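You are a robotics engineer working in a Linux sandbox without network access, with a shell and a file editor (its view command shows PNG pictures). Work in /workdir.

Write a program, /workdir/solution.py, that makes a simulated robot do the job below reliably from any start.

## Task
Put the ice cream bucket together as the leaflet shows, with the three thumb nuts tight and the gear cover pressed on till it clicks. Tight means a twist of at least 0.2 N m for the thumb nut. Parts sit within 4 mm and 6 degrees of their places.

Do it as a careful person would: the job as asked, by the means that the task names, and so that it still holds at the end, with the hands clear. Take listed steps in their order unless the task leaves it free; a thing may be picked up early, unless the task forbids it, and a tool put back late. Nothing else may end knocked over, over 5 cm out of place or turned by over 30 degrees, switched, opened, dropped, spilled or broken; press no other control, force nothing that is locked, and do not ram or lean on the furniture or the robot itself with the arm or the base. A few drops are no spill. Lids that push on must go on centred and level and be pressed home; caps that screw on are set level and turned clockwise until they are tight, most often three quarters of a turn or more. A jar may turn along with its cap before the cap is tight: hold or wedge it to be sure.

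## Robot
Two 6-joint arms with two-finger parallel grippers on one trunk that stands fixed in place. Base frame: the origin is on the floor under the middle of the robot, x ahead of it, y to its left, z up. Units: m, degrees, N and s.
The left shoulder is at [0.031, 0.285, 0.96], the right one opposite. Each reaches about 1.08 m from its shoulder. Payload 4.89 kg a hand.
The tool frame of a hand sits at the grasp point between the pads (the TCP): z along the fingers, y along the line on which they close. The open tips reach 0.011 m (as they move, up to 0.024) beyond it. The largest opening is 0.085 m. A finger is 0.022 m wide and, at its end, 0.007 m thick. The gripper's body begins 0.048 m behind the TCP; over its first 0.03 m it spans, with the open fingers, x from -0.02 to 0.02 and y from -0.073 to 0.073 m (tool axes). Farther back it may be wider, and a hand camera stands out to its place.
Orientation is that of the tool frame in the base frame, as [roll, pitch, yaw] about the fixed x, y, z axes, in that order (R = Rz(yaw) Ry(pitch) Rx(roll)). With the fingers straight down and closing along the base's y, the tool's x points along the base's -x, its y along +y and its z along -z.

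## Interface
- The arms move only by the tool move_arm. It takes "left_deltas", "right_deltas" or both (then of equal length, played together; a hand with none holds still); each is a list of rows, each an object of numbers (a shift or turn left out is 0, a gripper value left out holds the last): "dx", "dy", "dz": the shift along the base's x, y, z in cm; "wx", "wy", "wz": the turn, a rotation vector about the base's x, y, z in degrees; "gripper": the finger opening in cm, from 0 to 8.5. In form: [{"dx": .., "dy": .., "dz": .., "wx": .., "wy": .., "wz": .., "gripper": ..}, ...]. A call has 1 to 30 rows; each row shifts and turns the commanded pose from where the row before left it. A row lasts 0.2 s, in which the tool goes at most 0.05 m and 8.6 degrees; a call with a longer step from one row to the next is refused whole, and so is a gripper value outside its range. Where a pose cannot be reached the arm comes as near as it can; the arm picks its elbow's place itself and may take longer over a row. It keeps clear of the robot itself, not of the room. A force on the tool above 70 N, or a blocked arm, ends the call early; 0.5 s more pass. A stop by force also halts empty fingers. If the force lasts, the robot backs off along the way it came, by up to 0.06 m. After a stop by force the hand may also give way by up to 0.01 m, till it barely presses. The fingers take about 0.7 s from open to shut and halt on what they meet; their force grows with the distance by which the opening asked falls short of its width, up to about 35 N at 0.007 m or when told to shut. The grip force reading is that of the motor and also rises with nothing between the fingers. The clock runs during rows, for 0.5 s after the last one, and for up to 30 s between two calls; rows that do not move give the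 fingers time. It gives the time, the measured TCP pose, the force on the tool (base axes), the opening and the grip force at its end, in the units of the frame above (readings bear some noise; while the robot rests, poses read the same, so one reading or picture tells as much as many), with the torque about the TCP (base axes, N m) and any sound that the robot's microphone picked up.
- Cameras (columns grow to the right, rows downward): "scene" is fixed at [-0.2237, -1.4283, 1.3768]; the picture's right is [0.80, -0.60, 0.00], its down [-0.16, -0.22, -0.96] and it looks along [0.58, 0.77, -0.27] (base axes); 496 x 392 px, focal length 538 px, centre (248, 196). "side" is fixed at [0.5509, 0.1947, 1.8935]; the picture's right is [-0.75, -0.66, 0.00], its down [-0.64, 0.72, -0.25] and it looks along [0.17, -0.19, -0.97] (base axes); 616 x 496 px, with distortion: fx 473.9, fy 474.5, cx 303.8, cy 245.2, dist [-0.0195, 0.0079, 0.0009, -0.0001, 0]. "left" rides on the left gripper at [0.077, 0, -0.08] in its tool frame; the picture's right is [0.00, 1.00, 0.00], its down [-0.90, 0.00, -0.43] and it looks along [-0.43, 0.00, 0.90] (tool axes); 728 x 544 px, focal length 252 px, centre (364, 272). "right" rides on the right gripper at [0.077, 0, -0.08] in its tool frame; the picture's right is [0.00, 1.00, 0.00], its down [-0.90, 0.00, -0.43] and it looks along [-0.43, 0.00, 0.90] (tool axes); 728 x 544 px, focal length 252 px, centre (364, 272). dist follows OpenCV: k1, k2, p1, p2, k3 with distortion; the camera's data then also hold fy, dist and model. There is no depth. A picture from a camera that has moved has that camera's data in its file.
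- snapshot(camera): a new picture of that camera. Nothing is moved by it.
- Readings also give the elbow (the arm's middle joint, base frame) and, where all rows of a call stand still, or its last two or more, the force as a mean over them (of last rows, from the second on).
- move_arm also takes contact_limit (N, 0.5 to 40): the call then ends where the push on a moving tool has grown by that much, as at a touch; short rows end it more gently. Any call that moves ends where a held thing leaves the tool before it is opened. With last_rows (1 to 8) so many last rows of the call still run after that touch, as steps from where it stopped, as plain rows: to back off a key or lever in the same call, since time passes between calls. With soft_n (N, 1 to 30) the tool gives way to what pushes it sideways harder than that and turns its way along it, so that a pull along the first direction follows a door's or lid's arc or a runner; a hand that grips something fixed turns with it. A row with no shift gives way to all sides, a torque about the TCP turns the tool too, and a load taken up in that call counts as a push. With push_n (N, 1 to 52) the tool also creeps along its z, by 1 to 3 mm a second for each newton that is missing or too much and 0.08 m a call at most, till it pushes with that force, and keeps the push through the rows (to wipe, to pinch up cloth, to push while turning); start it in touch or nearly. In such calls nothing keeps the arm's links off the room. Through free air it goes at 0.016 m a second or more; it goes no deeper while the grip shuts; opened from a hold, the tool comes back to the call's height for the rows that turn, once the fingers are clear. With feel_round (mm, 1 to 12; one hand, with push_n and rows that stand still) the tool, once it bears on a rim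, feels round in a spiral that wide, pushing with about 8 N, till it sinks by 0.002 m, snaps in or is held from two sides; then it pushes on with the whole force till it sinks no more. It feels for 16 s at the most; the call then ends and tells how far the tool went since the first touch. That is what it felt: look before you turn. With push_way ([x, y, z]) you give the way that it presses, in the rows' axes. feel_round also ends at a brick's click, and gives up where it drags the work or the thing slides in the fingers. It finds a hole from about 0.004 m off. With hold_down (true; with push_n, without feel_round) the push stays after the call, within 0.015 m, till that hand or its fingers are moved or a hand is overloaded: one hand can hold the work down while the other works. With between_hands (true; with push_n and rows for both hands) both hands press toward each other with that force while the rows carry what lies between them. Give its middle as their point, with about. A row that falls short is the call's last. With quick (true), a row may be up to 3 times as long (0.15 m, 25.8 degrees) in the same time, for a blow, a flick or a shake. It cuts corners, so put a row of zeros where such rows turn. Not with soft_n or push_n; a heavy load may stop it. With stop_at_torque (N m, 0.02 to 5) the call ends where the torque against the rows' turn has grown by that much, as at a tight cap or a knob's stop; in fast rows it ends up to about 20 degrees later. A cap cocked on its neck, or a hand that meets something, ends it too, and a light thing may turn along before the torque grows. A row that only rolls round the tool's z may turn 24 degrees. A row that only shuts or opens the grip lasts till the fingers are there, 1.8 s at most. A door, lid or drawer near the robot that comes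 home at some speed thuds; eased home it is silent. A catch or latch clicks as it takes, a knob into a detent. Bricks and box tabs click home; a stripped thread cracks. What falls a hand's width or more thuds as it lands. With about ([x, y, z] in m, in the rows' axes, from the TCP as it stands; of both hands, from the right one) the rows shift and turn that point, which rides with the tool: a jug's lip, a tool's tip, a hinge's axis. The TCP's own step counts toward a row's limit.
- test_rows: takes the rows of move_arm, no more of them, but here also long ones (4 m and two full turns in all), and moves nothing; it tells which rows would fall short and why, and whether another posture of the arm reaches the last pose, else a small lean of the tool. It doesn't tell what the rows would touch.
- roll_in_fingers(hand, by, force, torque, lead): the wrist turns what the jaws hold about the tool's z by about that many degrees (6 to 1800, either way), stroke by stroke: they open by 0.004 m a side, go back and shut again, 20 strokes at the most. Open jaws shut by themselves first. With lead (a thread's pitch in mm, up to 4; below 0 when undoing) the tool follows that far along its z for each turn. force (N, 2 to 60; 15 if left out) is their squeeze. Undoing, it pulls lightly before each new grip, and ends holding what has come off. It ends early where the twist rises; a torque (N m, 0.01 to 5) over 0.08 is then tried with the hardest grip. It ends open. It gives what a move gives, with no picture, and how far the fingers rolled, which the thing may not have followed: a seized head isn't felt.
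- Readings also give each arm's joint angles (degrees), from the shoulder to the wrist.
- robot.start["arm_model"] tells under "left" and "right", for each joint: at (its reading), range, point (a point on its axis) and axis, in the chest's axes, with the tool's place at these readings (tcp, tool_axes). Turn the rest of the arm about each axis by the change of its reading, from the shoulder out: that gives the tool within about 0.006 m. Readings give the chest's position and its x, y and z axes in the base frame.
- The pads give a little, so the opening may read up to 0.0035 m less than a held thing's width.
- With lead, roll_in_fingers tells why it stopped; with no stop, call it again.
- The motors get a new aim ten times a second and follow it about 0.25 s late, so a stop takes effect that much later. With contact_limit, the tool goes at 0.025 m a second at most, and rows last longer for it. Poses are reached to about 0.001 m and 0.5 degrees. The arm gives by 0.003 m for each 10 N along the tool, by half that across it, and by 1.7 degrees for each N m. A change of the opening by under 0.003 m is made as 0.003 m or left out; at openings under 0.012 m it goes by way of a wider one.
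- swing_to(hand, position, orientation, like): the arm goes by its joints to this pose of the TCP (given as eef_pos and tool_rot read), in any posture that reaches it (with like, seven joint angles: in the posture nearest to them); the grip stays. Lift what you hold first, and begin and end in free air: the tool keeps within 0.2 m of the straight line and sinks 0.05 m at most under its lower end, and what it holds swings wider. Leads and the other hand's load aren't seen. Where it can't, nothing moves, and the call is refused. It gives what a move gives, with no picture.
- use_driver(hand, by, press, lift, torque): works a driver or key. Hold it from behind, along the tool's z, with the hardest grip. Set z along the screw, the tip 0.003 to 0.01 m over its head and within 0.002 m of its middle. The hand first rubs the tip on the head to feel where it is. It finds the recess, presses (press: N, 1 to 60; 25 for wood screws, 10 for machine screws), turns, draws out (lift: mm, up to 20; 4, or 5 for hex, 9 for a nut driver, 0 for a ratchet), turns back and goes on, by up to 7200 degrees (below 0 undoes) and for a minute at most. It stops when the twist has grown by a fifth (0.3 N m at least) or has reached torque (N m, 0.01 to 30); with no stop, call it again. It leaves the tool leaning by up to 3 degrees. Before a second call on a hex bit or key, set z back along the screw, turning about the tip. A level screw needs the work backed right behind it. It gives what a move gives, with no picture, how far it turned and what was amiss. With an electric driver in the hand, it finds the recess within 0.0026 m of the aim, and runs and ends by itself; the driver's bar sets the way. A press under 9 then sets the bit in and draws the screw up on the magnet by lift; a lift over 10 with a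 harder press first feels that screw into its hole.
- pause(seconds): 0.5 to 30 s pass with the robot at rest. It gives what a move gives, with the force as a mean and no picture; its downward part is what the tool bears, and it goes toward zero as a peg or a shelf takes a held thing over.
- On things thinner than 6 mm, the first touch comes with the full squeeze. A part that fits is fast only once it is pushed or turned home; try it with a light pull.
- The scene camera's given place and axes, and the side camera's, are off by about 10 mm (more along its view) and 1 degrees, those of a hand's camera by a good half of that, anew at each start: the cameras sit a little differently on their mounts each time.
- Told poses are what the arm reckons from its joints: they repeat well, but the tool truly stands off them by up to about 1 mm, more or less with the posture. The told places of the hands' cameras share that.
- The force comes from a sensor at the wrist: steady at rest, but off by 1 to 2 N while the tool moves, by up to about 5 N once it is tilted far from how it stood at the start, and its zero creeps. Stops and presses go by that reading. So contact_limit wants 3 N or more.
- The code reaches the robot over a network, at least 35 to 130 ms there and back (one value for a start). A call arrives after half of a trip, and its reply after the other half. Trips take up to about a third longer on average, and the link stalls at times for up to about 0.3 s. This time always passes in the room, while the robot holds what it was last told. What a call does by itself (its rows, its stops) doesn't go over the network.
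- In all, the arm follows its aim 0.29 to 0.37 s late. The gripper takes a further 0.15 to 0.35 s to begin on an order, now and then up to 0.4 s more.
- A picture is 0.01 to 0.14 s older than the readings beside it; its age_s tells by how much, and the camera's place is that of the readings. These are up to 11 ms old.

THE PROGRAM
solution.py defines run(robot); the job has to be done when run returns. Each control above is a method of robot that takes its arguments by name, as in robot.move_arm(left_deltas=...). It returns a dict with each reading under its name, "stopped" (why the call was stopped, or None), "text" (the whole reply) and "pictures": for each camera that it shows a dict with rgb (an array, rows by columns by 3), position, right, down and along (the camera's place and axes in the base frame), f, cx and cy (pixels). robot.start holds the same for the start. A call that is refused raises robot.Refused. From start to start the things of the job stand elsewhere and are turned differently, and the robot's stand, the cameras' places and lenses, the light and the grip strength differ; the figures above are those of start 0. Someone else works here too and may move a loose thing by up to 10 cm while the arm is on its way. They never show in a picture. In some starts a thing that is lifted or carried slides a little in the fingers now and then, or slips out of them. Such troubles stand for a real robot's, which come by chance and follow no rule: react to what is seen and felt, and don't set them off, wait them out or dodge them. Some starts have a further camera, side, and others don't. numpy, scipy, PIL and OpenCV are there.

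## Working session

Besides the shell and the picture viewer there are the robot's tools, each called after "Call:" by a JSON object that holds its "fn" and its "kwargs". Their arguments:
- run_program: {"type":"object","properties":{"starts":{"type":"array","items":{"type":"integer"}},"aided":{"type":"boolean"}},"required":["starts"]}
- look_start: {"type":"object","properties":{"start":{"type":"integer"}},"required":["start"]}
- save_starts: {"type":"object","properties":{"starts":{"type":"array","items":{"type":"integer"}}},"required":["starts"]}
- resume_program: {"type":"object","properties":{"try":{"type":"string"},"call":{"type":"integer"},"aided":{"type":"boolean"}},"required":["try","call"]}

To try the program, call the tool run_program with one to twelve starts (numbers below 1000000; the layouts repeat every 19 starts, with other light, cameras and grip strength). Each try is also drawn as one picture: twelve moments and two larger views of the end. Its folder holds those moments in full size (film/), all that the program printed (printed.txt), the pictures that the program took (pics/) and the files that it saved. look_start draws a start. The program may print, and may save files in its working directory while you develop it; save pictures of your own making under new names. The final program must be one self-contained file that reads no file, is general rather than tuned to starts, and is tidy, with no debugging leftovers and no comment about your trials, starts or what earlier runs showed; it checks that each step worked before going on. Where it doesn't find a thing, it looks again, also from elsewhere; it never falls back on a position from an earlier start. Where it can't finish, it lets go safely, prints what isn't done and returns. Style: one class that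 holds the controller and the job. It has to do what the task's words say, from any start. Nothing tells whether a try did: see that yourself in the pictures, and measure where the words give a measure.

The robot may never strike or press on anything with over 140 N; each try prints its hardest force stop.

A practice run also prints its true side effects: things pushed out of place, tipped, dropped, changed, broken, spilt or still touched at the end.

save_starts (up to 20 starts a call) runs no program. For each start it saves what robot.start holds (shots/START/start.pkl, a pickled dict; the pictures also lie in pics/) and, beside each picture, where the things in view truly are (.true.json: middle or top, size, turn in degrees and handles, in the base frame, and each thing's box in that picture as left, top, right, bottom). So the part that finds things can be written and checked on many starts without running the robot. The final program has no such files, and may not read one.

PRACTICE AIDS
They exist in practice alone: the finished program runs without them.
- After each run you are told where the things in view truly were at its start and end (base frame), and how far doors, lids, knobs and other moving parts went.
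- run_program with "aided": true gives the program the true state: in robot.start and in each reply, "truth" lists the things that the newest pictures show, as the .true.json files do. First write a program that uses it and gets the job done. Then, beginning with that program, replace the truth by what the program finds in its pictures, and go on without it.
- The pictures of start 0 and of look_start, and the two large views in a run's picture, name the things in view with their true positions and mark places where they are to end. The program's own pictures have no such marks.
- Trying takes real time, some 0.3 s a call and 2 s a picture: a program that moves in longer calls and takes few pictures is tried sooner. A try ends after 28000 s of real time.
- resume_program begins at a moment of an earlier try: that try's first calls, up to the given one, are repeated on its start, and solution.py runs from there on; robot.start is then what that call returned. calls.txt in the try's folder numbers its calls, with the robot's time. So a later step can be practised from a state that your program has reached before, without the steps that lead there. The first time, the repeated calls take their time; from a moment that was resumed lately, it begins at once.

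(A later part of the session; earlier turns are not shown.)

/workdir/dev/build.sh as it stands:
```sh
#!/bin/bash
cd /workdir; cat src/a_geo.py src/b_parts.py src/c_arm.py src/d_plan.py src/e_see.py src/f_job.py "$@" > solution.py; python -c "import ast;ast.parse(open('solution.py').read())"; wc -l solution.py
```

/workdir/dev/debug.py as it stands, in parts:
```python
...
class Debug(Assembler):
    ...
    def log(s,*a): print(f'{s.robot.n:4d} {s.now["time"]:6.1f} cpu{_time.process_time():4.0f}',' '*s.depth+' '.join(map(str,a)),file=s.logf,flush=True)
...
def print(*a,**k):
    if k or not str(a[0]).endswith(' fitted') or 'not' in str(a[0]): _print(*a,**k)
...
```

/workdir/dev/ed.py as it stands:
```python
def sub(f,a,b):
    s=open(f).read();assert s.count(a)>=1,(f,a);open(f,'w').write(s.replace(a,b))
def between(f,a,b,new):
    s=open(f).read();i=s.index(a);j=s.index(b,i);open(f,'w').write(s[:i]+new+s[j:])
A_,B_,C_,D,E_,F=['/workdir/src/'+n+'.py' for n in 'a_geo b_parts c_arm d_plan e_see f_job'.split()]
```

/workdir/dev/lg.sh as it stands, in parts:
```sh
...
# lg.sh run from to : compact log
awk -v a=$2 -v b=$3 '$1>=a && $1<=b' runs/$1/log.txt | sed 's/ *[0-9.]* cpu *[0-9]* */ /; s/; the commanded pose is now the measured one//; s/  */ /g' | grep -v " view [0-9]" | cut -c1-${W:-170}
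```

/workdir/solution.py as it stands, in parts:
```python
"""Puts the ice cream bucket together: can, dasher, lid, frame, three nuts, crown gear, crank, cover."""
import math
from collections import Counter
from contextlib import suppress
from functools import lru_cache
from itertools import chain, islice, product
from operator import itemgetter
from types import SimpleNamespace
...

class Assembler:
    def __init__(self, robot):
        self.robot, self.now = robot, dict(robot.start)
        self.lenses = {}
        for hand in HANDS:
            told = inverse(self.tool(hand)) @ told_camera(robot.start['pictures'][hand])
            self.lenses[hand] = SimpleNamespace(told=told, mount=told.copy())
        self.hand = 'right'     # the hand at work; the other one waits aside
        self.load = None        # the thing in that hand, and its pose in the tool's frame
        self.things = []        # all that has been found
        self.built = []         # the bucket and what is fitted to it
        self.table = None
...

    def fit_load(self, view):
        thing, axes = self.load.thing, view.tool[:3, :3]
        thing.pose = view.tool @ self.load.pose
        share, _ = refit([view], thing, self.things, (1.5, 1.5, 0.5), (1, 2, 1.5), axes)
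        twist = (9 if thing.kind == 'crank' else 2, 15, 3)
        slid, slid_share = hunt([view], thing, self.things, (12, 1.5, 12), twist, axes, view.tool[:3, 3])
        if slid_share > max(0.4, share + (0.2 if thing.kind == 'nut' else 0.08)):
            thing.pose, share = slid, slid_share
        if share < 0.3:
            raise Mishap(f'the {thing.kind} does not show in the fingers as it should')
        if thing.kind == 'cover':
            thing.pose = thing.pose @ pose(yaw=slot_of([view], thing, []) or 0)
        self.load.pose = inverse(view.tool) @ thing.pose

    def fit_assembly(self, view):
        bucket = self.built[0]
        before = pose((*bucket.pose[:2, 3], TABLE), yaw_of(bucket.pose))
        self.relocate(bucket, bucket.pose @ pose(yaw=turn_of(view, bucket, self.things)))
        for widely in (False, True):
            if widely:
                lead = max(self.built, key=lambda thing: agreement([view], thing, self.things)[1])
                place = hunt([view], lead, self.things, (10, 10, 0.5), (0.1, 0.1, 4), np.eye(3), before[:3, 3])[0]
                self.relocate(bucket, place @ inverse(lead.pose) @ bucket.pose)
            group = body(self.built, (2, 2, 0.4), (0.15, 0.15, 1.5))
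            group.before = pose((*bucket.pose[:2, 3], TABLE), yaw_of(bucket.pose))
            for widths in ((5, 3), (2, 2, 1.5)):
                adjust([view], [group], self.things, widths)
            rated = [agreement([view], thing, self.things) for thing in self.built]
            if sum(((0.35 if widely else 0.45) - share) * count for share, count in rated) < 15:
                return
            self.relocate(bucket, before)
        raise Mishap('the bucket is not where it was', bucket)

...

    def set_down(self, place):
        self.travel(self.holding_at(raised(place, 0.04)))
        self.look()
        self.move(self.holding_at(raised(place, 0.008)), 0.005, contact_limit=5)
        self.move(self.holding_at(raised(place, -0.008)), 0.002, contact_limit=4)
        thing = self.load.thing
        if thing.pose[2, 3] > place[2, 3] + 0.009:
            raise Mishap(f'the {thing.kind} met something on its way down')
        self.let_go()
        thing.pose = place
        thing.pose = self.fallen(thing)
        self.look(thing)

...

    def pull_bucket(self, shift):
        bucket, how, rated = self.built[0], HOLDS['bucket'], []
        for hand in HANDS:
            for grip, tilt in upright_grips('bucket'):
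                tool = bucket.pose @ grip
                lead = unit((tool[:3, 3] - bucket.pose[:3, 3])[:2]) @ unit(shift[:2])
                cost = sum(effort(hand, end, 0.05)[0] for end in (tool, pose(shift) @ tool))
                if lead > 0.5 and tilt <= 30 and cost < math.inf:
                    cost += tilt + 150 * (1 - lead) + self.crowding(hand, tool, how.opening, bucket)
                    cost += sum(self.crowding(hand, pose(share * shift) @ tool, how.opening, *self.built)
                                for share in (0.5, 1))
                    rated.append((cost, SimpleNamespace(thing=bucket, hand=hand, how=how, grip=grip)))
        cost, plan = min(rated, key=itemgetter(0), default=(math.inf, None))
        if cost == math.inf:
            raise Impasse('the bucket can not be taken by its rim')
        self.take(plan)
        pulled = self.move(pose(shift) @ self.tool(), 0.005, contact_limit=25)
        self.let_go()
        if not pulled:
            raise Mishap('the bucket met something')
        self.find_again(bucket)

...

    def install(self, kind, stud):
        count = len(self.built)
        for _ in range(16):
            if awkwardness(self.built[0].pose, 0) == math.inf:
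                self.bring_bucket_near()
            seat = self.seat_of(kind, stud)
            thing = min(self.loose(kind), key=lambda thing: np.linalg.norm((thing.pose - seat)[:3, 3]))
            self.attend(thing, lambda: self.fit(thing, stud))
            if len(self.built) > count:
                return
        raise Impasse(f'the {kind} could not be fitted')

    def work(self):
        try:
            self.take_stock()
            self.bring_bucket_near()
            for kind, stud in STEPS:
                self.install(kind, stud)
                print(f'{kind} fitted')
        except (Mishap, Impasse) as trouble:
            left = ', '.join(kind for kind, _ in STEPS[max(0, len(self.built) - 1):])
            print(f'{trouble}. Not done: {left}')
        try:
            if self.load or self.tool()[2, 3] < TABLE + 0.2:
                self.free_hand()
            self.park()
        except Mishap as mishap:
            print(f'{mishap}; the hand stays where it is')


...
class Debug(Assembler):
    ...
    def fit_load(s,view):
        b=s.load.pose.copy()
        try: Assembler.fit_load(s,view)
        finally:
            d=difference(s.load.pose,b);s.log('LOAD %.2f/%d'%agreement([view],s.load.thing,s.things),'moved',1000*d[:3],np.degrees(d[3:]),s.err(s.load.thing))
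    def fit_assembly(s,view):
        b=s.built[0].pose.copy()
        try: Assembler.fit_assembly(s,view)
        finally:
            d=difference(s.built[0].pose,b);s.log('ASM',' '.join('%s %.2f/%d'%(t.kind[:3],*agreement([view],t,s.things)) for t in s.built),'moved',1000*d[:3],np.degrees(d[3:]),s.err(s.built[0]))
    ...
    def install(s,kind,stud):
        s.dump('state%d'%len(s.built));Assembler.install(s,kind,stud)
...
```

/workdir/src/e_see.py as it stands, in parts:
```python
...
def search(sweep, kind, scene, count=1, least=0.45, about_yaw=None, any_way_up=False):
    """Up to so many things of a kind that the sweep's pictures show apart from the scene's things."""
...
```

Call:
{"fn": "run_program", "kwargs": {"starts": [80,81,82,83,84,85,86,87,88,89,90,91], "aided": true}}

```text
start 80: the program ran to its end; ended at 1286 s after 405 calls; force stops 0; side effects: none; picture: runs/021_start80/film.png
truly, at the start (base frame, m): ice cream bucket middle [0.861, 0.031, 0.827], turned 176.0 degrees; cream can middle [1.127, -0.313, 0.797], turned -169.0 degrees; dasher middle [0.913, -0.191, 0.822], turned 0.0 degrees; can lid middle [0.843, -0.476, 0.754], turned -16.0 degrees; gear frame middle [0.823, 0.311, 0.763], turned -84.0 degrees; crown gear middle [0.679, 0.518, 0.751], turned -121.0 degrees; bucket crank middle [0.705, -0.279, 0.802], turned -111.0 degrees; gear cover middle [0.926, -0.294, 0.773], turned -167.0 degrees; thumb nut middle [0.698, 0.035, 0.748], turned -179.0 degrees; thumb nut middle [0.678, 0.095, 0.748], turned -45.0 degrees; thumb nut middle [0.659, -0.06, 0.748], turned -179.0 degrees; crank rest middle [0.716, -0.25, 0.792], turned -111.0 degrees
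truly, at the end (base frame, m): ice cream bucket middle [0.744, -0.068, 0.827], turned 175.0 degrees; cream can middle [0.732, -0.067, 0.813], turned -151.0 degrees; dasher middle [0.731, -0.067, 0.843], turned -5.0 degrees; can lid middle [0.732, -0.067, 0.875], turned 24.0 degrees; gear frame middle [0.737, -0.068, 0.915], turned 175.0 degrees; crown gear middle [0.731, -0.068, 0.915], turned -171.0 degrees; bucket crank middle [0.63, -0.058, 0.896], turned 175.0 degrees; gear cover middle [0.731, -0.068, 0.937], turned 175.0 degrees; thumb nut middle [0.713, 0.044, 0.912], turned 132.0 degrees; thumb nut middle [0.693, -0.173, 0.912], turned -2.0 degrees; thumb nut middle [0.845, -0.077, 0.912], turned 143.0 degrees
built 11 t 1286 cpu 65 calls 405

start 81: the program ran to its end; ended at 1295 s after 415 calls; force stops 0; side effects: none; picture: runs/021_start81/film.png
truly, at the start (base frame, m): ice cream bucket middle [0.786, -0.09, 0.827], turned -146.0 degrees; cream can middle [1.093, -0.221, 0.797], turned 69.0 degrees; dasher middle [0.805, -0.321, 0.822], turned -82.0 degrees; can lid middle [0.945, -0.477, 0.754], turned -46.0 degrees; gear frame middle [0.879, 0.259, 0.763], turned -177.0 degrees; crown gear middle [0.701, 0.194, 0.751], turned -120.0 degrees; bucket crank middle [0.699, -0.444, 0.802], turned -86.0 degrees; gear cover middle [0.745, -0.591, 0.773], turned 179.0 degrees; thumb nut middle [0.703, 0.433, 0.748], turned 36.0 degrees; thumb nut middle [0.662, 0.264, 0.748], turned -23.0 degrees; thumb nut middle [0.837, 0.428, 0.748], turned -120.0 degrees; crank rest middle [0.697, -0.413, 0.792], turned -86.0 degrees
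truly, at the end (base frame, m): ice cream bucket middle [0.746, -0.03, 0.827], turned -146.0 degrees; cream can middle [0.736, -0.038, 0.813], turned 67.0 degrees; dasher middle [0.736, -0.037, 0.842], turned -146.0 degrees; can lid middle [0.736, -0.038, 0.875], turned -18.0 degrees; gear frame middle [0.741, -0.034, 0.915], turned -146.0 degrees; crown gear middle [0.737, -0.037, 0.915], turned -130.0 degrees; bucket crank middle [0.652, -0.094, 0.896], turned -146.0 degrees; gear cover middle [0.736, -0.037, 0.937], turned -146.0 degrees; thumb nut middle [0.651, 0.037, 0.912], turned -41.0 degrees; thumb nut middle [0.773, -0.144, 0.912], turned -96.0 degrees; thumb nut middle [0.83, 0.026, 0.912], turned 2.0 degrees; crank rest middle [0.698, -0.413, 0.792], turned -87.0 degrees
the lid does not lie as it did; trying again
the lid slipped out of the fingers; trying again
the nut slipped out of the fingers; trying again
built 11 t 1295 cpu 67 calls 415

start 82: the program ran to its end; ended at 1337 s after 461 calls; force stops 0; side effects: none; picture: runs/021_start82/film.png
truly, at the start (base frame, m): ice cream bucket middle [0.847, -0.126, 0.827], turned -88.0 degrees; cream can middle [0.963, -0.351, 0.797], turned -81.0 degrees; dasher middle [0.721, -0.321, 0.822], turned 169.0 degrees; can lid middle [0.979, -0.546, 0.754], turned 114.0 degrees; gear frame middle [0.899, 0.147, 0.763], turned -11.0 degrees; crown gear middle [0.758, 0.36, 0.751], turned 54.0 degrees; bucket crank middle [0.68, -0.498, 0.802], turned -90.0 degrees; gear cover middle [0.79, -0.56, 0.773], turned 110.0 degrees; thumb nut middle [0.705, 0.029, 0.748], turned -88.0 degrees; thumb nut middle [0.664, -0.053, 0.748], turned 105.0 degrees; thumb nut middle [0.722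, 0.173, 0.748], turned -117.0 degrees; crank rest middle [0.68, -0.467, 0.792], turned -90.0 degrees
truly, at the end (base frame, m): ice cream bucket middle [0.729, -0.051, 0.827], turned -92.0 degrees; cream can middle [0.729, -0.063, 0.813], turned -54.0 degrees; dasher middle [0.728, -0.062, 0.842], turned -92.0 degrees; can lid middle [0.728, -0.063, 0.875], turned 142.0 degrees; gear frame middle [0.728, -0.058, 0.915], turned -92.0 degrees; crown gear middle [0.728, -0.063, 0.915], turned 22.0 degrees; bucket crank middle [0.725, -0.166, 0.896], turned -91.0 degrees; gear cover middle [0.728, -0.063, 0.937], turned -93.0 degrees; thumb nut middle [0.837, -0.096, 0.912], turned -76.0 degrees; thumb nut middle [0.619, -0.089, 0.912], turned 76.0 degrees; thumb nut middle [0.733, 0.05, 0.912], turned -157.0 degrees; crank rest middle [0.682, -0.467, 0.792], turned -89.0 degrees
the cover slipped out of the fingers; trying again
the cover slipped out of the fingers; trying again
built 11 t 1337 cpu 69 calls 461

start 83: the program ran to its end; ended at 1159 s after 362 calls; force stops 0; side effects: none; picture: runs/021_start83/film.png
truly, at the start (base frame, m): ice cream bucket middle [0.817, -0.054, 0.827], turned 0.0 degrees; cream can middle [0.875, -0.344, 0.797], turned 86.0 degrees; dasher middle [0.741, -0.343, 0.822], turned -75.0 degrees; can lid middle [1.112, -0.413, 0.754], turned -95.0 degrees; gear frame middle [0.835, 0.247, 0.763], turned 74.0 degrees; crown gear middle [0.631, 0.24, 0.751], turned -113.0 degrees; bucket crank middle [0.982, -0.224, 0.766], turned 2.0 degrees; gear cover middle [0.789, -0.482, 0.773], turned 37.0 degrees; thumb nut middle [0.663, 0.023, 0.748], turned 173.0 degrees; thumb nut middle [0.648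, 0.133, 0.748], turned -98.0 degrees; thumb nut middle [0.651, 0.362, 0.748], turned -122.0 degrees; crank rest middle [0.653, -0.461, 0.792], turned -90.0 degrees
truly, at the end (base frame, m): ice cream bucket middle [0.68, -0.036, 0.827], turned -2.0 degrees; cream can middle [0.691, -0.035, 0.813], turned 114.0 degrees; dasher middle [0.692, -0.036, 0.843], turned -2.0 degrees; can lid middle [0.692, -0.035, 0.875], turned -82.0 degrees; gear frame middle [0.687, -0.036, 0.915], turned -2.0 degrees; crown gear middle [0.692, -0.037, 0.915], turned -130.0 degrees; bucket crank middle [0.795, -0.04, 0.896], turned -2.0 degrees; gear cover middle [0.692, -0.037, 0.937], turned -2.0 degrees; thumb nut middle [0.579, -0.032, 0.912], turned 123.0 degrees; thumb nut middle [0.724, 0.072, 0.912], turned -165.0 degrees; thumb nut middle [0.718, -0.146, 0.912], turned 158.0 degrees; crank rest middle [0.653, -0.461, 0.792], turned -90.0 degrees
built 11 t 1159 cpu 57 calls 362

start 84: the program ran to its end; ended at 1394 s after 487 calls; force stops 0; side effects: none; picture: runs/021_start84/film.png
truly, at the start (base frame, m): ice cream bucket middle [0.859, -0.045, 0.827], turned -101.0 degrees; cream can middle [1.098, -0.243, 0.797], turned -156.0 degrees; dasher middle [0.927, -0.28, 0.822], turned 131.0 degrees; can lid middle [0.835, -0.518, 0.754], turned -4.0 degrees; gear frame middle [0.839, 0.247, 0.763], turned -89.0 degrees; crown gear middle [0.664, 0.349, 0.751], turned 89.0 degrees; bucket crank middle [0.661, -0.199, 0.766], turned 75.0 degrees; gear cover middle [0.803, -0.372, 0.773], turned -103.0 degrees; thumb nut middle [0.683, 0.038, 0.748], turned 1.0 degrees; thumb nut middle [0.722, 0.485, 0.748], turned -106.0 degrees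; thumb nut middle [0.721, 0.427, 0.748], turned -22.0 degrees; crank rest middle [0.703, -0.361, 0.792], turned -90.0 degrees
truly, at the end (base frame, m): ice cream bucket middle [0.741, -0.044, 0.827], turned -101.0 degrees; cream can middle [0.739, -0.056, 0.813], turned -116.0 degrees; dasher middle [0.739, -0.056, 0.842], turned 79.0 degrees; can lid middle [0.739, -0.056, 0.875], turned 36.0 degrees; gear frame middle [0.74, -0.051, 0.915], turned -101.0 degrees; crown gear middle [0.74, -0.056, 0.915], turned 64.0 degrees; bucket crank middle [0.721, -0.156, 0.896], turned -101.0 degrees; gear cover middle [0.739, -0.056, 0.937], turned -99.0 degrees; thumb nut middle [0.84, -0.105, 0.912], turned 32.0 degrees; thumb nut middle [0.626, -0.064, 0.912], turned 180.0 degrees; thumb nut middle [0.759, 0.055, 0.912], turned -141.0 degrees; crank rest middle [0.703, -0.361, 0.792], turned -90.0 degrees
the nut slipped out of the fingers; trying again
the nut slipped out of the fingers; trying again
the nut does not get tight; trying again
the cover slipped out of the fingers; trying again
built 11 t 1394 cpu 67 calls 487

start 85: the program ran to its end; ended at 1242 s after 404 calls; force stops 0; side effects: none; picture: runs/021_start85/film.png
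truly, at the start (base frame, m): ice cream bucket middle [0.833, -0.028, 0.827], turned -1.0 degrees; cream can middle [1.02, -0.301, 0.797], turned -151.0 degrees; dasher middle [0.77, -0.286, 0.822], turned -51.0 degrees; can lid middle [0.99, -0.461, 0.754], turned 46.0 degrees; gear frame middle [0.813, 0.262, 0.763], turned 96.0 degrees; crown gear middle [0.663, 0.444, 0.751], turned 9.0 degrees; bucket crank middle [0.662, -0.14, 0.766], turned 92.0 degrees; gear cover middle [0.801, -0.453, 0.773], turned 34.0 degrees; thumb nut middle [0.645, 0.073, 0.748], turned -171.0 degrees; thumb nut middle [0.651, 0.012, 0.748], turned -86.0 degrees; thumb nut middle [0.639, 0.13, 0.748], turned 84.0 degrees; crank rest middle [0.653, -0.361, 0.792], turned -90.0 degrees
truly, at the end (base frame, m): ice cream bucket middle [0.713, -0.064, 0.827], turned 2.0 degrees; cream can middle [0.725, -0.063, 0.813], turned -135.0 degrees; dasher middle [0.726, -0.062, 0.842], turned 2.0 degrees; can lid middle [0.725, -0.063, 0.875], turned 78.0 degrees; gear frame middle [0.721, -0.063, 0.915], turned 2.0 degrees; crown gear middle [0.726, -0.062, 0.915], turned -34.0 degrees; bucket crank middle [0.828, -0.059, 0.896], turned 2.0 degrees; gear cover middle [0.726, -0.062, 0.937], turned 3.0 degrees; thumb nut middle [0.612, -0.067, 0.912], turned -156.0 degrees; thumb nut middle [0.751, 0.047, 0.912], turned -115.0 degrees; thumb nut middle [0.758, -0.171, 0.912], turned 22.0 degrees; crank rest middle [0.653, -0.361, 0.792], turned -90.0 degrees
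the crank slipped out of the fingers; trying again
built 11 t 1242 cpu 64 calls 404

start 86: the program ran to its end; ended at 1260 s after 402 calls; force stops 0; side effects: none; picture: runs/021_start86/film.png
truly, at the start (base frame, m): ice cream bucket middle [0.83, -0.013, 0.827], turned 0.0 degrees; cream can middle [0.944, -0.296, 0.797], turned -110.0 degrees; dasher middle [0.64, -0.23, 0.822], turned -91.0 degrees; can lid middle [0.786, -0.269, 0.754], turned 155.0 degrees; gear frame middle [0.834, 0.262, 0.763], turned -94.0 degrees; crown gear middle [0.631, 0.293, 0.751], turned -157.0 degrees; bucket crank middle [0.652, -0.083, 0.766], turned 75.0 degrees; gear cover middle [0.897, -0.485, 0.773], turned 48.0 degrees; thumb nut middle [0.673, 0.195, 0.748], turned 79.0 degrees; thumb nut middle [0.729, 0.43, 0.748], turned -152.0 degrees; thumb nut middle [0.625, -0.006, 0.748], turned 163.0 degrees; crank rest middle [0.653, -0.361, 0.792], turned -90.0 degrees
truly, at the end (base frame, m): ice cream bucket middle [0.692, -0.015, 0.827], turned -2.0 degrees; cream can middle [0.704, -0.016, 0.813], turned -97.0 degrees; dasher middle [0.704, -0.015, 0.842], turned -3.0 degrees; can lid middle [0.704, -0.015, 0.875], turned -177.0 degrees; gear frame middle [0.699, -0.014, 0.915], turned -2.0 degrees; crown gear middle [0.704, -0.015, 0.915], turned 170.0 degrees; bucket crank middle [0.807, -0.019, 0.896], turned -2.0 degrees; gear cover middle [0.704, -0.015, 0.937], turned -2.0 degrees; thumb nut middle [0.737, 0.092, 0.912], turned 42.0 degrees; thumb nut middle [0.729, -0.126, 0.912], turned 126.0 degrees; thumb nut middle [0.591, -0.011, 0.912], turned 128.0 degrees; crank rest middle [0.653, -0.361, 0.792], turned -90.0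 degrees
built 11 t 1260 cpu 63 calls 402

start 87: the program ran to its end; ended at 1225 s after 383 calls; force stops 0; side effects: none; picture: runs/021_start87/film.png
truly, at the start (base frame, m): ice cream bucket middle [0.801, -0.001, 0.827], turned 1.0 degrees; cream can middle [0.865, -0.256, 0.797], turned -81.0 degrees; dasher middle [0.65, -0.249, 0.822], turned 30.0 degrees; can lid middle [1.026, -0.262, 0.754], turned 46.0 degrees; gear frame middle [0.836, 0.294, 0.763], turned -85.0 degrees; crown gear middle [0.63, 0.398, 0.751], turned 101.0 degrees; bucket crank middle [0.635, -0.429, 0.802], turned -87.0 degrees; gear cover middle [0.756, -0.388, 0.773], turned -96.0 degrees; thumb nut middle [0.597, 0.247, 0.748], turned -74.0 degrees; thumb nut middle [0.637, 0.041, 0.748], turned 154.0 degrees; thumb nut middle [0.647, 0.329, 0.748], turned -111.0 degrees; crank rest middle [0.633, -0.398, 0.792], turned -87.0 degrees
truly, at the end (base frame, m): ice cream bucket middle [0.703, -0.002, 0.827], turned 0.0 degrees; cream can middle [0.715, -0.002, 0.813], turned -65.0 degrees; dasher middle [0.716, -0.002, 0.842], turned 0.0 degrees; can lid middle [0.714, -0.003, 0.875], turned 67.0 degrees; gear frame middle [0.71, -0.002, 0.915], turned 1.0 degrees; crown gear middle [0.715, -0.002, 0.915], turned 62.0 degrees; bucket crank middle [0.819, -0.001, 0.896], turned 1.0 degrees; gear cover middle [0.715, -0.002, 0.937], turned 0.0 degrees; thumb nut middle [0.603, -0.002, 0.912], turned 81.0 degrees; thumb nut middle [0.744, 0.108, 0.912], turned 158.0 degrees; thumb nut middle [0.745, -0.111, 0.912], turned 48.0 degrees; crank rest middle [0.633, -0.398, 0.792], turned -87.0 degrees
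the nut slipped out of the fingers; trying again
the gear slipped out of the fingers; trying again
built 11 t 1225 cpu 60 calls 383

start 88: the program ran to its end; ended at 1147 s after 380 calls; force stops 0; side effects: none; picture: runs/021_start88/film.png
truly, at the start (base frame, m): ice cream bucket middle [0.736, 0.058, 0.827], turned -177.0 degrees; cream can middle [0.974, -0.261, 0.797], turned -37.0 degrees; dasher middle [0.725, -0.146, 0.822], turned 111.0 degrees; can lid middle [1.001, -0.458, 0.754], turned -28.0 degrees; gear frame middle [0.846, 0.438, 0.763], turned 93.0 degrees; crown gear middle [0.635, 0.388, 0.751], turned -52.0 degrees; bucket crank middle [0.72, -0.345, 0.802], turned -100.0 degrees; gear cover middle [0.992, -0.066, 0.773], turned -28.0 degrees; thumb nut middle [0.777, 0.255, 0.748], turned -136.0 degrees; thumb nut middle [0.663, 0.264, 0.748], turned -164.0 degrees; thumb nut middle [0.646, 0.47, 0.748], turned -158.0 degrees; crank rest middle [0.726, -0.314, 0.792], turned -100.0 degrees
truly, at the end (base frame, m): ice cream bucket middle [0.736, 0.059, 0.827], turned -177.0 degrees; cream can middle [0.724, 0.057, 0.813], turned -6.0 degrees; dasher middle [0.724, 0.058, 0.842], turned -177.0 degrees; can lid middle [0.723, 0.057, 0.875], turned 4.0 degrees; gear frame middle [0.73, 0.057, 0.915], turned -177.0 degrees; crown gear middle [0.724, 0.057, 0.915], turned -80.0 degrees; bucket crank middle [0.622, 0.053, 0.896], turned -178.0 degrees; gear cover middle [0.725, 0.057, 0.937], turned -178.0 degrees; thumb nut middle [0.7, -0.052, 0.912], turned 167.0 degrees; thumb nut middle [0.837, 0.063, 0.912], turned 153.0 degrees; thumb nut middle [0.69, 0.166, 0.912], turned 142.0 degrees
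built 11 t 1147 cpu 55 calls 380

start 89: the program ran to its end; ended at 1258 s after 404 calls; force stops 0; side effects: none; picture: runs/021_start89/film.png
truly, at the start (base frame, m): ice cream bucket middle [0.725, 0.021, 0.827], turned -86.0 degrees; cream can middle [0.949, -0.032, 0.797], turned -71.0 degrees; dasher middle [0.69, -0.182, 0.822], turned 60.0 degrees; can lid middle [1.046, -0.258, 0.754], turned 66.0 degrees; gear frame middle [0.809, 0.3, 0.763], turned 84.0 degrees; crown gear middle [0.63, 0.381, 0.751], turned 83.0 degrees; bucket crank middle [0.638, -0.354, 0.802], turned -105.0 degrees; gear cover middle [0.835, -0.31, 0.773], turned 120.0 degrees; thumb nut middle [0.891, 0.117, 0.748], turned -65.0 degrees; thumb nut middle [0.6, 0.308, 0.748], turned -6.0 degrees; thumb nut middle [0.615, 0.515, 0.748], turned -23.0 degrees; crank rest middle [0.646, -0.324, 0.792], turned -105.0 degrees
truly, at the end (base frame, m): ice cream bucket middle [0.687, 0.023, 0.827], turned -86.0 degrees; cream can middle [0.687, 0.01, 0.813], turned -65.0 degrees; dasher middle [0.687, 0.011, 0.842], turned 94.0 degrees; can lid middle [0.687, 0.011, 0.875], turned 85.0 degrees; gear frame middle [0.687, 0.017, 0.915], turned -86.0 degrees; crown gear middle [0.687, 0.012, 0.915], turned 42.0 degrees; bucket crank middle [0.693, -0.091, 0.896], turned -86.0 degrees; gear cover middle [0.687, 0.011, 0.937], turned -87.0 degrees; thumb nut middle [0.798, -0.012, 0.912], turned -104.0 degrees; thumb nut middle [0.68, 0.123, 0.912], turned -62.0 degrees; thumb nut middle [0.58, -0.026, 0.912], turned -94.0 degrees; crank rest middle [0.646, -0.324, 0.792], turned -105.0 degrees
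the frame does not sit right; trying again
built 11 t 1258 cpu 61 calls 404

start 90: the program ran to its end; ended at 1127 s after 346 calls; force stops 0; side effects: none; picture: runs/021_start90/film.png
truly, at the start (base frame, m): ice cream bucket middle [0.748, -0.033, 0.827], turned 1.0 degrees; cream can middle [0.975, -0.158, 0.797], turned -17.0 degrees; dasher middle [0.796, -0.234, 0.822], turned -20.0 degrees; can lid middle [0.97, -0.367, 0.754], turned -145.0 degrees; gear frame middle [0.835, 0.291, 0.763], turned -98.0 degrees; crown gear middle [0.642, 0.418, 0.751], turned 103.0 degrees; bucket crank middle [0.634, -0.409, 0.802], turned -117.0 degrees; gear cover middle [0.781, -0.391, 0.773], turned 1.0 degrees; thumb nut middle [0.609, 0.282, 0.748], turned -61.0 degrees; thumb nut middle [0.961, 0.03, 0.748], turned 115.0 degrees; thumb nut middle [0.63, 0.194, 0.748], turned 80.0 degrees; crank rest middle [0.649, -0.381, 0.792], turned -117.0 degrees
truly, at the end (base frame, m): ice cream bucket middle [0.747, -0.032, 0.827], turned 2.0 degrees; cream can middle [0.759, -0.031, 0.813], turned -1.0 degrees; dasher middle [0.76, -0.031, 0.842], turned 2.0 degrees; can lid middle [0.759, -0.032, 0.875], turned -129.0 degrees; gear frame middle [0.754, -0.032, 0.915], turned 2.0 degrees; crown gear middle [0.76, -0.031, 0.915], turned 60.0 degrees; bucket crank middle [0.863, -0.028, 0.896], turned 2.0 degrees; gear cover middle [0.76, -0.032, 0.937], turned 2.0 degrees; thumb nut middle [0.792, -0.139, 0.912], turned -142.0 degrees; thumb nut middle [0.784, 0.079, 0.912], turned 83.0 degrees; thumb nut middle [0.646, -0.035, 0.912], turned 33.0 degrees; crank rest middle [0.65, -0.381, 0.792], turned -117.0 degrees
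built 11 t 1126 cpu 53 calls 346

start 91: the program ran to its end; ended at 1430 s after 461 calls; force stops 0; side effects: none; picture: runs/021_start91/film.png
truly, at the start (base frame, m): ice cream bucket middle [0.879, 0.01, 0.827], turned 93.0 degrees; cream can middle [0.953, -0.188, 0.797], turned -109.0 degrees; dasher middle [0.814, -0.253, 0.822], turned -154.0 degrees; can lid middle [0.975, -0.342, 0.754], turned 13.0 degrees; gear frame middle [0.888, 0.35, 0.763], turned -86.0 degrees; crown gear middle [0.686, 0.093, 0.751], turned -76.0 degrees; bucket crank middle [0.696, -0.236, 0.802], turned -84.0 degrees; gear cover middle [0.833, -0.385, 0.773], turned -32.0 degrees; thumb nut middle [0.706, -0.098, 0.748], turned 108.0 degrees; thumb nut middle [0.905, 0.527, 0.748], turned 110.0 degrees; thumb nut middle [0.708, 0.17, 0.748], turned -136.0 degrees; crank rest middle [0.693, -0.205, 0.792], turned -84.0 degrees
truly, at the end (base frame, m): ice cream bucket middle [0.738, 0.052, 0.827], turned 91.0 degrees; cream can middle [0.739, 0.064, 0.813], turned -95.0 degrees; dasher middle [0.738, 0.065, 0.842], turned -89.0 degrees; can lid middle [0.738, 0.064, 0.875], turned 44.0 degrees; gear frame middle [0.737, 0.059, 0.915], turned 91.0 degrees; crown gear middle [0.738, 0.064, 0.915], turned -88.0 degrees; bucket crank middle [0.737, 0.168, 0.896], turned 90.0 degrees; gear cover middle [0.737, 0.065, 0.937], turned 90.0 degrees; thumb nut middle [0.74, -0.049, 0.912], turned 35.0 degrees; thumb nut middle [0.847, 0.095, 0.912], turned 50.0 degrees; thumb nut middle [0.628, 0.091, 0.912], turned -149.0 degrees
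the frame does not sit right; trying again
the nut slipped out of the fingers; trying again
built 11 t 1430 cpu 78 calls 461
```

```bash
cd /workdir && for r in 81 82 84 85 87 91; do echo == $r; grep -B4 '!!' runs/021_start$r/log.txt | grep -v " view [0-9]" | sed 's/ *[0-9.]* cpu *[0-9]* */ /; s/  */ /g' | grep -v "ASM\|^--" | cut -c1-175; done
```

```text
== 81
 114 move_arm r 10 [ 945.1 -476.2 827.9] gap 52.4 F [0.2 0.2 0.3] 
 115 > search_near lid
 115 CHECK 0.81/218 True moved [-66.9 -72.5 0.1] lid err [ 0. -0.9 0.6] lean 0.0/0
 115 !! Mishap the lid does not lie as it did
 131 LOAD 0.81/157 moved [ 0. 0.1 -0.1] [-0.1 -0. 0. ] lid err [-0.1 -0.1 -0. ] lean 0.1/0
 131 > insert None 195.0
 132 move_arm r 22 [ 856. -465.4 989. ] gap 0.0 F [0.3 0.1 0.3] stopped in row 7 (right hand): the held thing left the tool; the commanded pose is now the measured one heard: 
 132 !! Mishap the lid slipped out of the fingers
 230 LOAD 0.85/42 moved [-0.3 0. -0. ] [ 0.1 0.1 -0. ] nut err [ 2.1 -1.3 0.4] lean 0.2/1
 230 > insert 180.0 120.0
 231 move_arm l 21 [833. 170.4 991.3] gap 0.0 F [-0.9 1. 0.2] stopped in row 13 (left hand): the held thing left the tool; the commanded pose is now the measured one heard: th
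 231 !! Mishap the nut slipped out of the fingers
== 82
 371 CHECK 0.89/144 True moved [-0.2 -0.1 0. ] cover err [ 1. -0.6 0. ] dyaw -0.2 lean 0.0/0
 372 move_arm r 1 [ 791.7 -560.3 813.6] gap 17.9 F [0.4 0.1 0.9] 
 372 > lift 0.05
 373 move_arm r 9 [ 791.1 -560.4 863.3] gap 0.0 F [-0.1 0.6 -0.5] stopped in row 7 (right hand): the held thing left the tool; the commanded pose is now the measured one
 373 !! Mishap the cover slipped out of the fingers
 395 LOAD 0.88/124 moved [ 0.6 -0.2 0. ] [ 0.1 -0.2 -0.4] cover err [ 1. -0. 0.1] dyaw 0.7 lean 0.1/0
 395 > insert None 0.0
 396 move_arm r 30 [ 768.4 -320.6 1041.2] gap 0.0 F [ 0.9 0.7 -0.1] stopped in row 16 (right hand): the held thing left the tool; the commanded pose is now the measured one he
 396 !! Mishap the cover slipped out of the fingers
== 84
 213 CHECK 0.67/118 True moved [ 0.5 -0.7 0. ] nut err [ 0.5 -0.6 0.5] lean 0.0/0
 214 move_arm r 1 [726.7 125.4 768.7] gap 27.6 F [ 0.2 -0.2 0.6] 
 214 > lift 0.05
 215 move_arm r 9 [726.5 125.5 817.8] gap 0.0 F [-0.1 0. 0.2] stopped in row 6 (right hand): the held thing left the tool; the commanded pose is now the measured one
 215 !! Mishap the nut slipped out of the fingers
 264 LOAD 0.78/71 moved [ 0.8 -0. 0.1] [ 0. 0.4 -0. ] nut err [ 0. -0.3 0.3] lean 0.3/1
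 264 > insert 180.0 59.99999999999999
 265 move_arm l 20 [727.3 369.5 990.9] gap 0.0 F [-0.3 0.1 0. ] stopped in row 7 (left hand): the held thing left the tool; the commanded pose is now the measured one heard: t
 265 !! Mishap the nut slipped out of the fingers
 298 > sink 0.014 0.006
 299 move_arm l 10 {'contact_limit': 5} [759.9 54.8 938.2] gap 27.6 F [ 0.5 1.1 -1.9] stopped in row 5 (left hand): the force on the tool changed by as much as was asked; the 
 299 > tighten nut 180.0
 300 roll_in_fingers l 0 {'hand': 'left', 'by': 1080, 'lead': 1.0, 'torque': 0.35} [760.4 55.9 940.4] gap 40.8 F [ 0.6 0.2 -0.4] 
 300 !! Mishap the nut does not get tight
 433 LOAD 0.83/126 moved [-0.3 0.3 -0.4] [-0.1 -0.2 -0.5] cover err [ 0.3 -0.2 0.4] dyaw 0.1 lean 0.1/0
 433 > insert None 0.0
 434 move_arm r 18 [ 802.8 -369.3 1039.4] gap 0.0 F [ 0.7 0.3 -0.5] stopped in row 6 (right hand): the held thing left the tool; the commanded pose is now the measured one hea
 434 !! Mishap the cover slipped out of the fingers
== 85
 310 CHECK 0.66/254 True moved [ 0.2 -0.2 -0.3] crank err [ 0.7 -1.2 1. ] dyaw 0.8 lean 29.2/29
 311 move_arm r 1 [ 705.3 -553. 797.4] gap 8.7 F [1. 2. 1.] 
 311 > lift 0.05
 312 move_arm r 9 [ 705.2 -552.7 846.3] gap 0.0 F [0.8 2.1 0.4] stopped in row 6 (right hand): the held thing left the tool; the commanded pose is now the measured one
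 312 !! Mishap the crank slipped out of the fingers
== 87
 40 LOAD 0.67/73 moved [-0.4 0.1 -0.1] [ 0.2 -0.3 0. ] nut err [ 0.3 -0.1 -0.3] lean 0.4/1
 40 > set_down
 41 move_arm l 18 [675.1 199.6 855.5] gap 0.0 F [-0.4 0.6 -0.2] stopped in row 13 (left hand): the held thing left the tool; the commanded pose is now the measured one heard: 
 41 !! Mishap the nut slipped out of the fingers
 257 LOAD 0.76/176 moved [-0.3 -0.2 -0.2] [ 0.1 -0. -0. ] gear err [0. 0.6 0.6] lean 0.3/0
 257 > insert None -30.000000000000032
 258 move_arm l 21 [687.4 124.1 996. ] gap 0.0 F [ 0.9 0.6 -0.2] stopped in row 13 (left hand): the held thing left the tool; the commanded pose is now the measured one heard:
 258 !! Mishap the gear slipped out of the fingers
== 91
 211 SITS [ 0.6 2. -2.7] [ 0.1 0.8 -1.4] frame err [ 1.1 3.2 -3. ] dyaw -1.2 lean 0.8/0
 211 !! Mishap the frame does not sit right
 256 > search_near crank
 257 move_arm r 1 [ 715.1 -102. 769.7] gap 27.6 F [-1.6 0.5 1.7] 
 257 > lift
 258 move_arm r 9 [ 714.8 -102.1 819. ] gap 0.0 F [-1.8 0.1 0.2] stopped in row 6 (right hand): the held thing left the tool; the commanded pose is now the measured one
 258 !! Mishap the nut slipped out of the fingers
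```

```bash
cd /workdir && cat > /tmp/b.py <<'E'
import re,glob,collections,numpy as np
np.set_printoptions(precision=1,suppress=True,linewidth=200)
st=collections.defaultdict(list)
for d in sorted(glob.glob('runs/018_*')+glob.glob('runs/02*')):
    try: L=open(d+'/log.txt').read().splitlines()
    except: continue
    yaw=0
    for i,l in enumerate(L):
        m=re.search(r'FOUND bucket \[.*?\] (-?\d+)',l)
        if m: yaw=float(m[1])
        m=re.search(r'SITS \[(.*?)\] \[(.*?)\] (\w+) err \[(.*?)\]',l)
        if m and i+1<len(L) and '!!' not in L[i+1]:
            a=np.radians(yaw);R=np.array([[np.cos(a),np.sin(a),0],[-np.sin(a),np.cos(a),0],[0,0,1]])
            b=re.search(r'bucket err \[(.*?)\]',L[i-1])
            f=lambda s:np.array(s.split(),float)
            if b: st[m[3]].append(np.r_[R@f(m[1]),f(m[2]),R@(f(m[4])-f(b[1]))])
for k,v in st.items():
    v=np.array(v);print(k,len(v),'mean',v.mean(0),'std',v.std(0))
print(np.array(st['frame']))
E
python /tmp/b.py
```

```text
can 35 mean [ 0.1 -0.1  0.6  0.   0.  22.7  0.9  0.1  0.1] std [ 0.7  0.7  0.3  0.2  0.2 95.3  0.5  0.5  0.3]
dasher 35 mean [  0.   -0.2   0.4  -0.1  -0.  -56.5   0.7   0.1  -0.1] std [  0.9   0.7   0.7   0.2   0.2 141.1   0.5   0.4   0.7]
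lid 35 mean [-0.  -0.   0.8  0.  -0.  31.7  0.9  0.1  0.3] std [ 0.5  0.5  0.4  0.3  0.3 96.1  0.5  0.3  0.4]
frame 35 mean [-0.1  0.1  0.7 -0.  -0.   0.   1.6  0.1 -0.3] std [0.8 0.7 0.7 0.3 0.3 0.3 0.7 0.6 0.7]
nut 102 mean [-0.  -0.1  0.5 -0.1  0.  -0.   0.9 -0.1 -0.1] std [0.6 0.6 1.1 0.4 0.3 0.2 0.6 0.6 1.1]
gear 34 mean [-0.  -0.   0.8 -0.3 -0.4 29.7  0.9 -0.3 -0.2] std [ 1.   0.7  1.   0.8  0.7 76.7  0.5  0.6  1. ]
crank 34 mean [-0.2  0.1  1.2 -0.   0.  -0.   0.8 -0.1 -0.7] std [0.8 0.6 0.6 0.5 0.3 0.3 0.4 0.4 0.4]
cover 34 mean [-0.  -0.1  0.7 -0.  -0.1  0.2  0.9 -0.1 -0.3] std [0.4 0.5 0.3 0.2 0.2 0.7 0.5 0.6 0.3]
[[ 0.5  0.   0.8  0.5  0.1  0.3  2.3  1.2 -0.2]
 [-1.2 -0.2  0.2  0.2 -0.8  0.1  0.6  0.7 -0.8]
 [-1.2  0.1  1.8  0.2  1.   0.8  1.5  1.3  0.7]
 [ 1.4 -0.4 -0.1 -0.2 -0.6 -0.2  1.5 -0.5 -1.2]
 [-1.  -0.4  1.4 -0.2  0.3 -0.2  0.5 -1.3  0.4]
 [ 0.1  0.7  1.2  0.3  0.  -0.1  1.8  0.6  0.2]
 [-0.  -0.8  0.  -0.2 -0.2 -0.1  2.4 -1.2 -1. ]
 [ 1.3 -0.5  0.7  0.1  0.2  0.   1.9  0.4 -0.3]
 [-0.1  1.1  1.3 -0.1 -0.1  0.1  0.4  0.5  0.3]
 [ 0.6  1.1 -0.3 -0.3 -0.1  0.3  1.1  1.  -1.3]
 [ 0.6  0.1  1.  -0.1  0.   0.2  1.2 -0.1  0. ]
 [-1.8  0.9  2.3 -0.4  0.   0.1  1.  -0.3  1.3]
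 [-0.9 -0.2  0.8 -0.2 -0.  -0.1  1.5  0.1 -0.2]
 [ 0.3 -1.2  1.3  0.1  0.  -0.1  2.   0.4  0.2]
 [-0.3 -0.4  0.4 -0.  -0.2 -0.2  2.2 -0.1 -0.7]
 [-0.5 -1.4  0.3 -0.2 -0.1 -0.6  2.4 -0.  -0.8]
 [ 0.7 -0.   0.6  0.2  0.3  0.1  2.5  0.2 -0.4]
 [-0.6  0.5  0.3 -0.  -0.  -0.3  1.7  0.3 -0.7]
 [-0.5  0.6  0.2 -0.5 -0.2 -0.2  1.8 -0.2 -0.8]
 [-1.2  0.6  0.5 -0.5 -0.3  0.   0.   0.2 -0.6]
 [-0.6 -0.8  1.   0.4 -0.2  0.   2.1 -1.3  0. ]
 [ 0.4 -1.  -0.6  0.  -0.6  0.3  1.8  0.4 -1.7]
 [-0.7  0.7  1.5  0.2  0.2  0.1  1.1  0.3  0.5]
 [-0.4  0.5  2.   0.4  0.4  0.   0.  -0.1  0.9]
 [ 0.7 -0.1  0.  -0.4  0.3  0.3  1.9 -0.3 -1.1]
 [ 0.5 -0.2  0.8  0.1  0.2  0.1  2.2  0.3 -0.3]
 [ 0.4 -0.9  1.1  0.3  0.2 -0.2  2.  -0.2  0.1]
 [-0.6  0.8  1.4  0.2 -0.2  0.4  1.1  0.5  0.4]
 [ 1.3  0.7 -0.5 -0.1 -0.4  0.1  1.7 -0.1 -1.5]
 [ 0.3  1.1  0.9  0.1  0.4  0.1  2.1 -0.5 -0.1]
 [-0.4  0.2  1.   0.2  0.1  0.5  1.   0.1  0. ]
 [-0.   1.8 -0.2 -0.4 -0.2 -0.1  2.5  0.9 -1.2]
 [-0.9 -0.2  0.2 -0.2 -0.  -0.1  2.4  0.1 -0.7]
 [ 0.8 -0.4  0.5  0.2 -0.   0.1  2.2 -0.7 -0.5]
 [ 0.6  0.7  1.   0.1  0.3 -0.2  2.1 -0.2  0. ]]
```

```bash
cd /workdir && cat > /tmp/e.py <<'E'
exec(open('/workdir/dev/ed.py').read())
sub(A_,'''"""Puts the ice cream bucket together: can, dasher, lid, frame, three nuts, crown gear, crank, cover."""
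''','''"""Puts the ice cream bucket together: can, dasher, lid, frame, three nuts, crown gear, crank, cover.

Each part is modelled by rods and boxes.  The models' edges are fitted to the pictures of the hands' cameras to find
the parts on the table, to measure how a part lies in the fingers, and to check that it sits where it belongs.
Lengths are in m and angles in degrees where nothing else is said.
"""
''')
sub(F,'''    def work(self):
        try:
''','''    def work(self):
        """Does the whole job; whatever ends it, the hands are left empty and clear of the work."""
        try:
''')
sub(F,"        except (Mishap, Impasse) as trouble:\n            left","        except Exception as trouble:\n            left")
sub(F,'''class Assembler:
    def __init__''','''class Assembler:
    """Controls the robot and does the job: takes stock, brings the bucket within reach and fits part after part."""

    def __init__''')
sub(F,'''    def install(self, kind, stud):
''','''    def install(self, kind, stud):
        """Tries to fit the nearest loose part of a kind till one is confirmed in its place."""
''')
sub(F,'''    def pull_bucket(self, shift):
''','''    def pull_bucket(self, shift):
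        """Takes the bucket by the side of its rim that leads, and slides it over the table."""
''')
sub(F,'''    def fit_load(self, view):
''','''    def fit_load(self, view):
        """Measures how the load lies in the fingers, where it may have slid."""
''')
sub(F,'''    def fit_assembly(self, view):
''','''    def fit_assembly(self, view):
        """Measures where the bucket stands, with all that is fitted to it."""
''')
sub(F,'''    def set_down(self, place):
''','''    def set_down(self, place):
        """Lowers the load onto the table till it is felt to stand, and lets go."""
''')
E
python /tmp/e.py; dev/build.sh; awk 'length>120' solution.py | wc -l; grep -n "#" solution.py | grep -v "^[0-9]*: *# ----"; grep -n -i "start\b\|trial\|debug\|run [0-9]" solution.py | cut -c1-140
```

```text
1834 solution.py
0
404:# On a part that stands upright the height is that of the pads' lowest corner, on a tumbled one that of their middle.
482:    if thing.kind == 'cover':   # best held with the slot toward the camera
1021:        self.hand = 'right'     # the hand at work; the other one waits aside
1022:        self.load = None        # the thing in that hand, and its pose in the tool's frame
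1023:        self.things = []        # all that has been found
1024:        self.built = []         # the bucket and what is fitted to it
1027:        self.taken = None       # the thing, hand and grip of the last pick
1016:        self.robot, self.now = robot, dict(robot.start)
1019:            told = inverse(self.tool(hand)) @ told_camera(robot.start['pictures'][hand])
1117:        start, stay = self.tool(), pose()
1121:                a, b = leave @ start, arrive @ goal
1123:                yield [start, a, *over, b, goal]
1296:        trial = Thing(thing.kind, thing.pose)
1297:        group = standing(trial, 2)
1300:        share, count = agreement([view], trial, others)
1306:                trial.pose, share = max((trial.pose, share), found, key=itemgetter(1))
1309:            thing.pose = trial.pose if needed else thing.pose
```

```bash
cd /workdir && sed -i 's/\btrial\b/guess/g' src/f_job.py && dev/build.sh && cp solution.py /workdir/dev/solution_v1.py && md5sum solution.py
```

```text
1834 solution.py
39b5a33247a20aa49d9d45778fae0af6  solution.py
```

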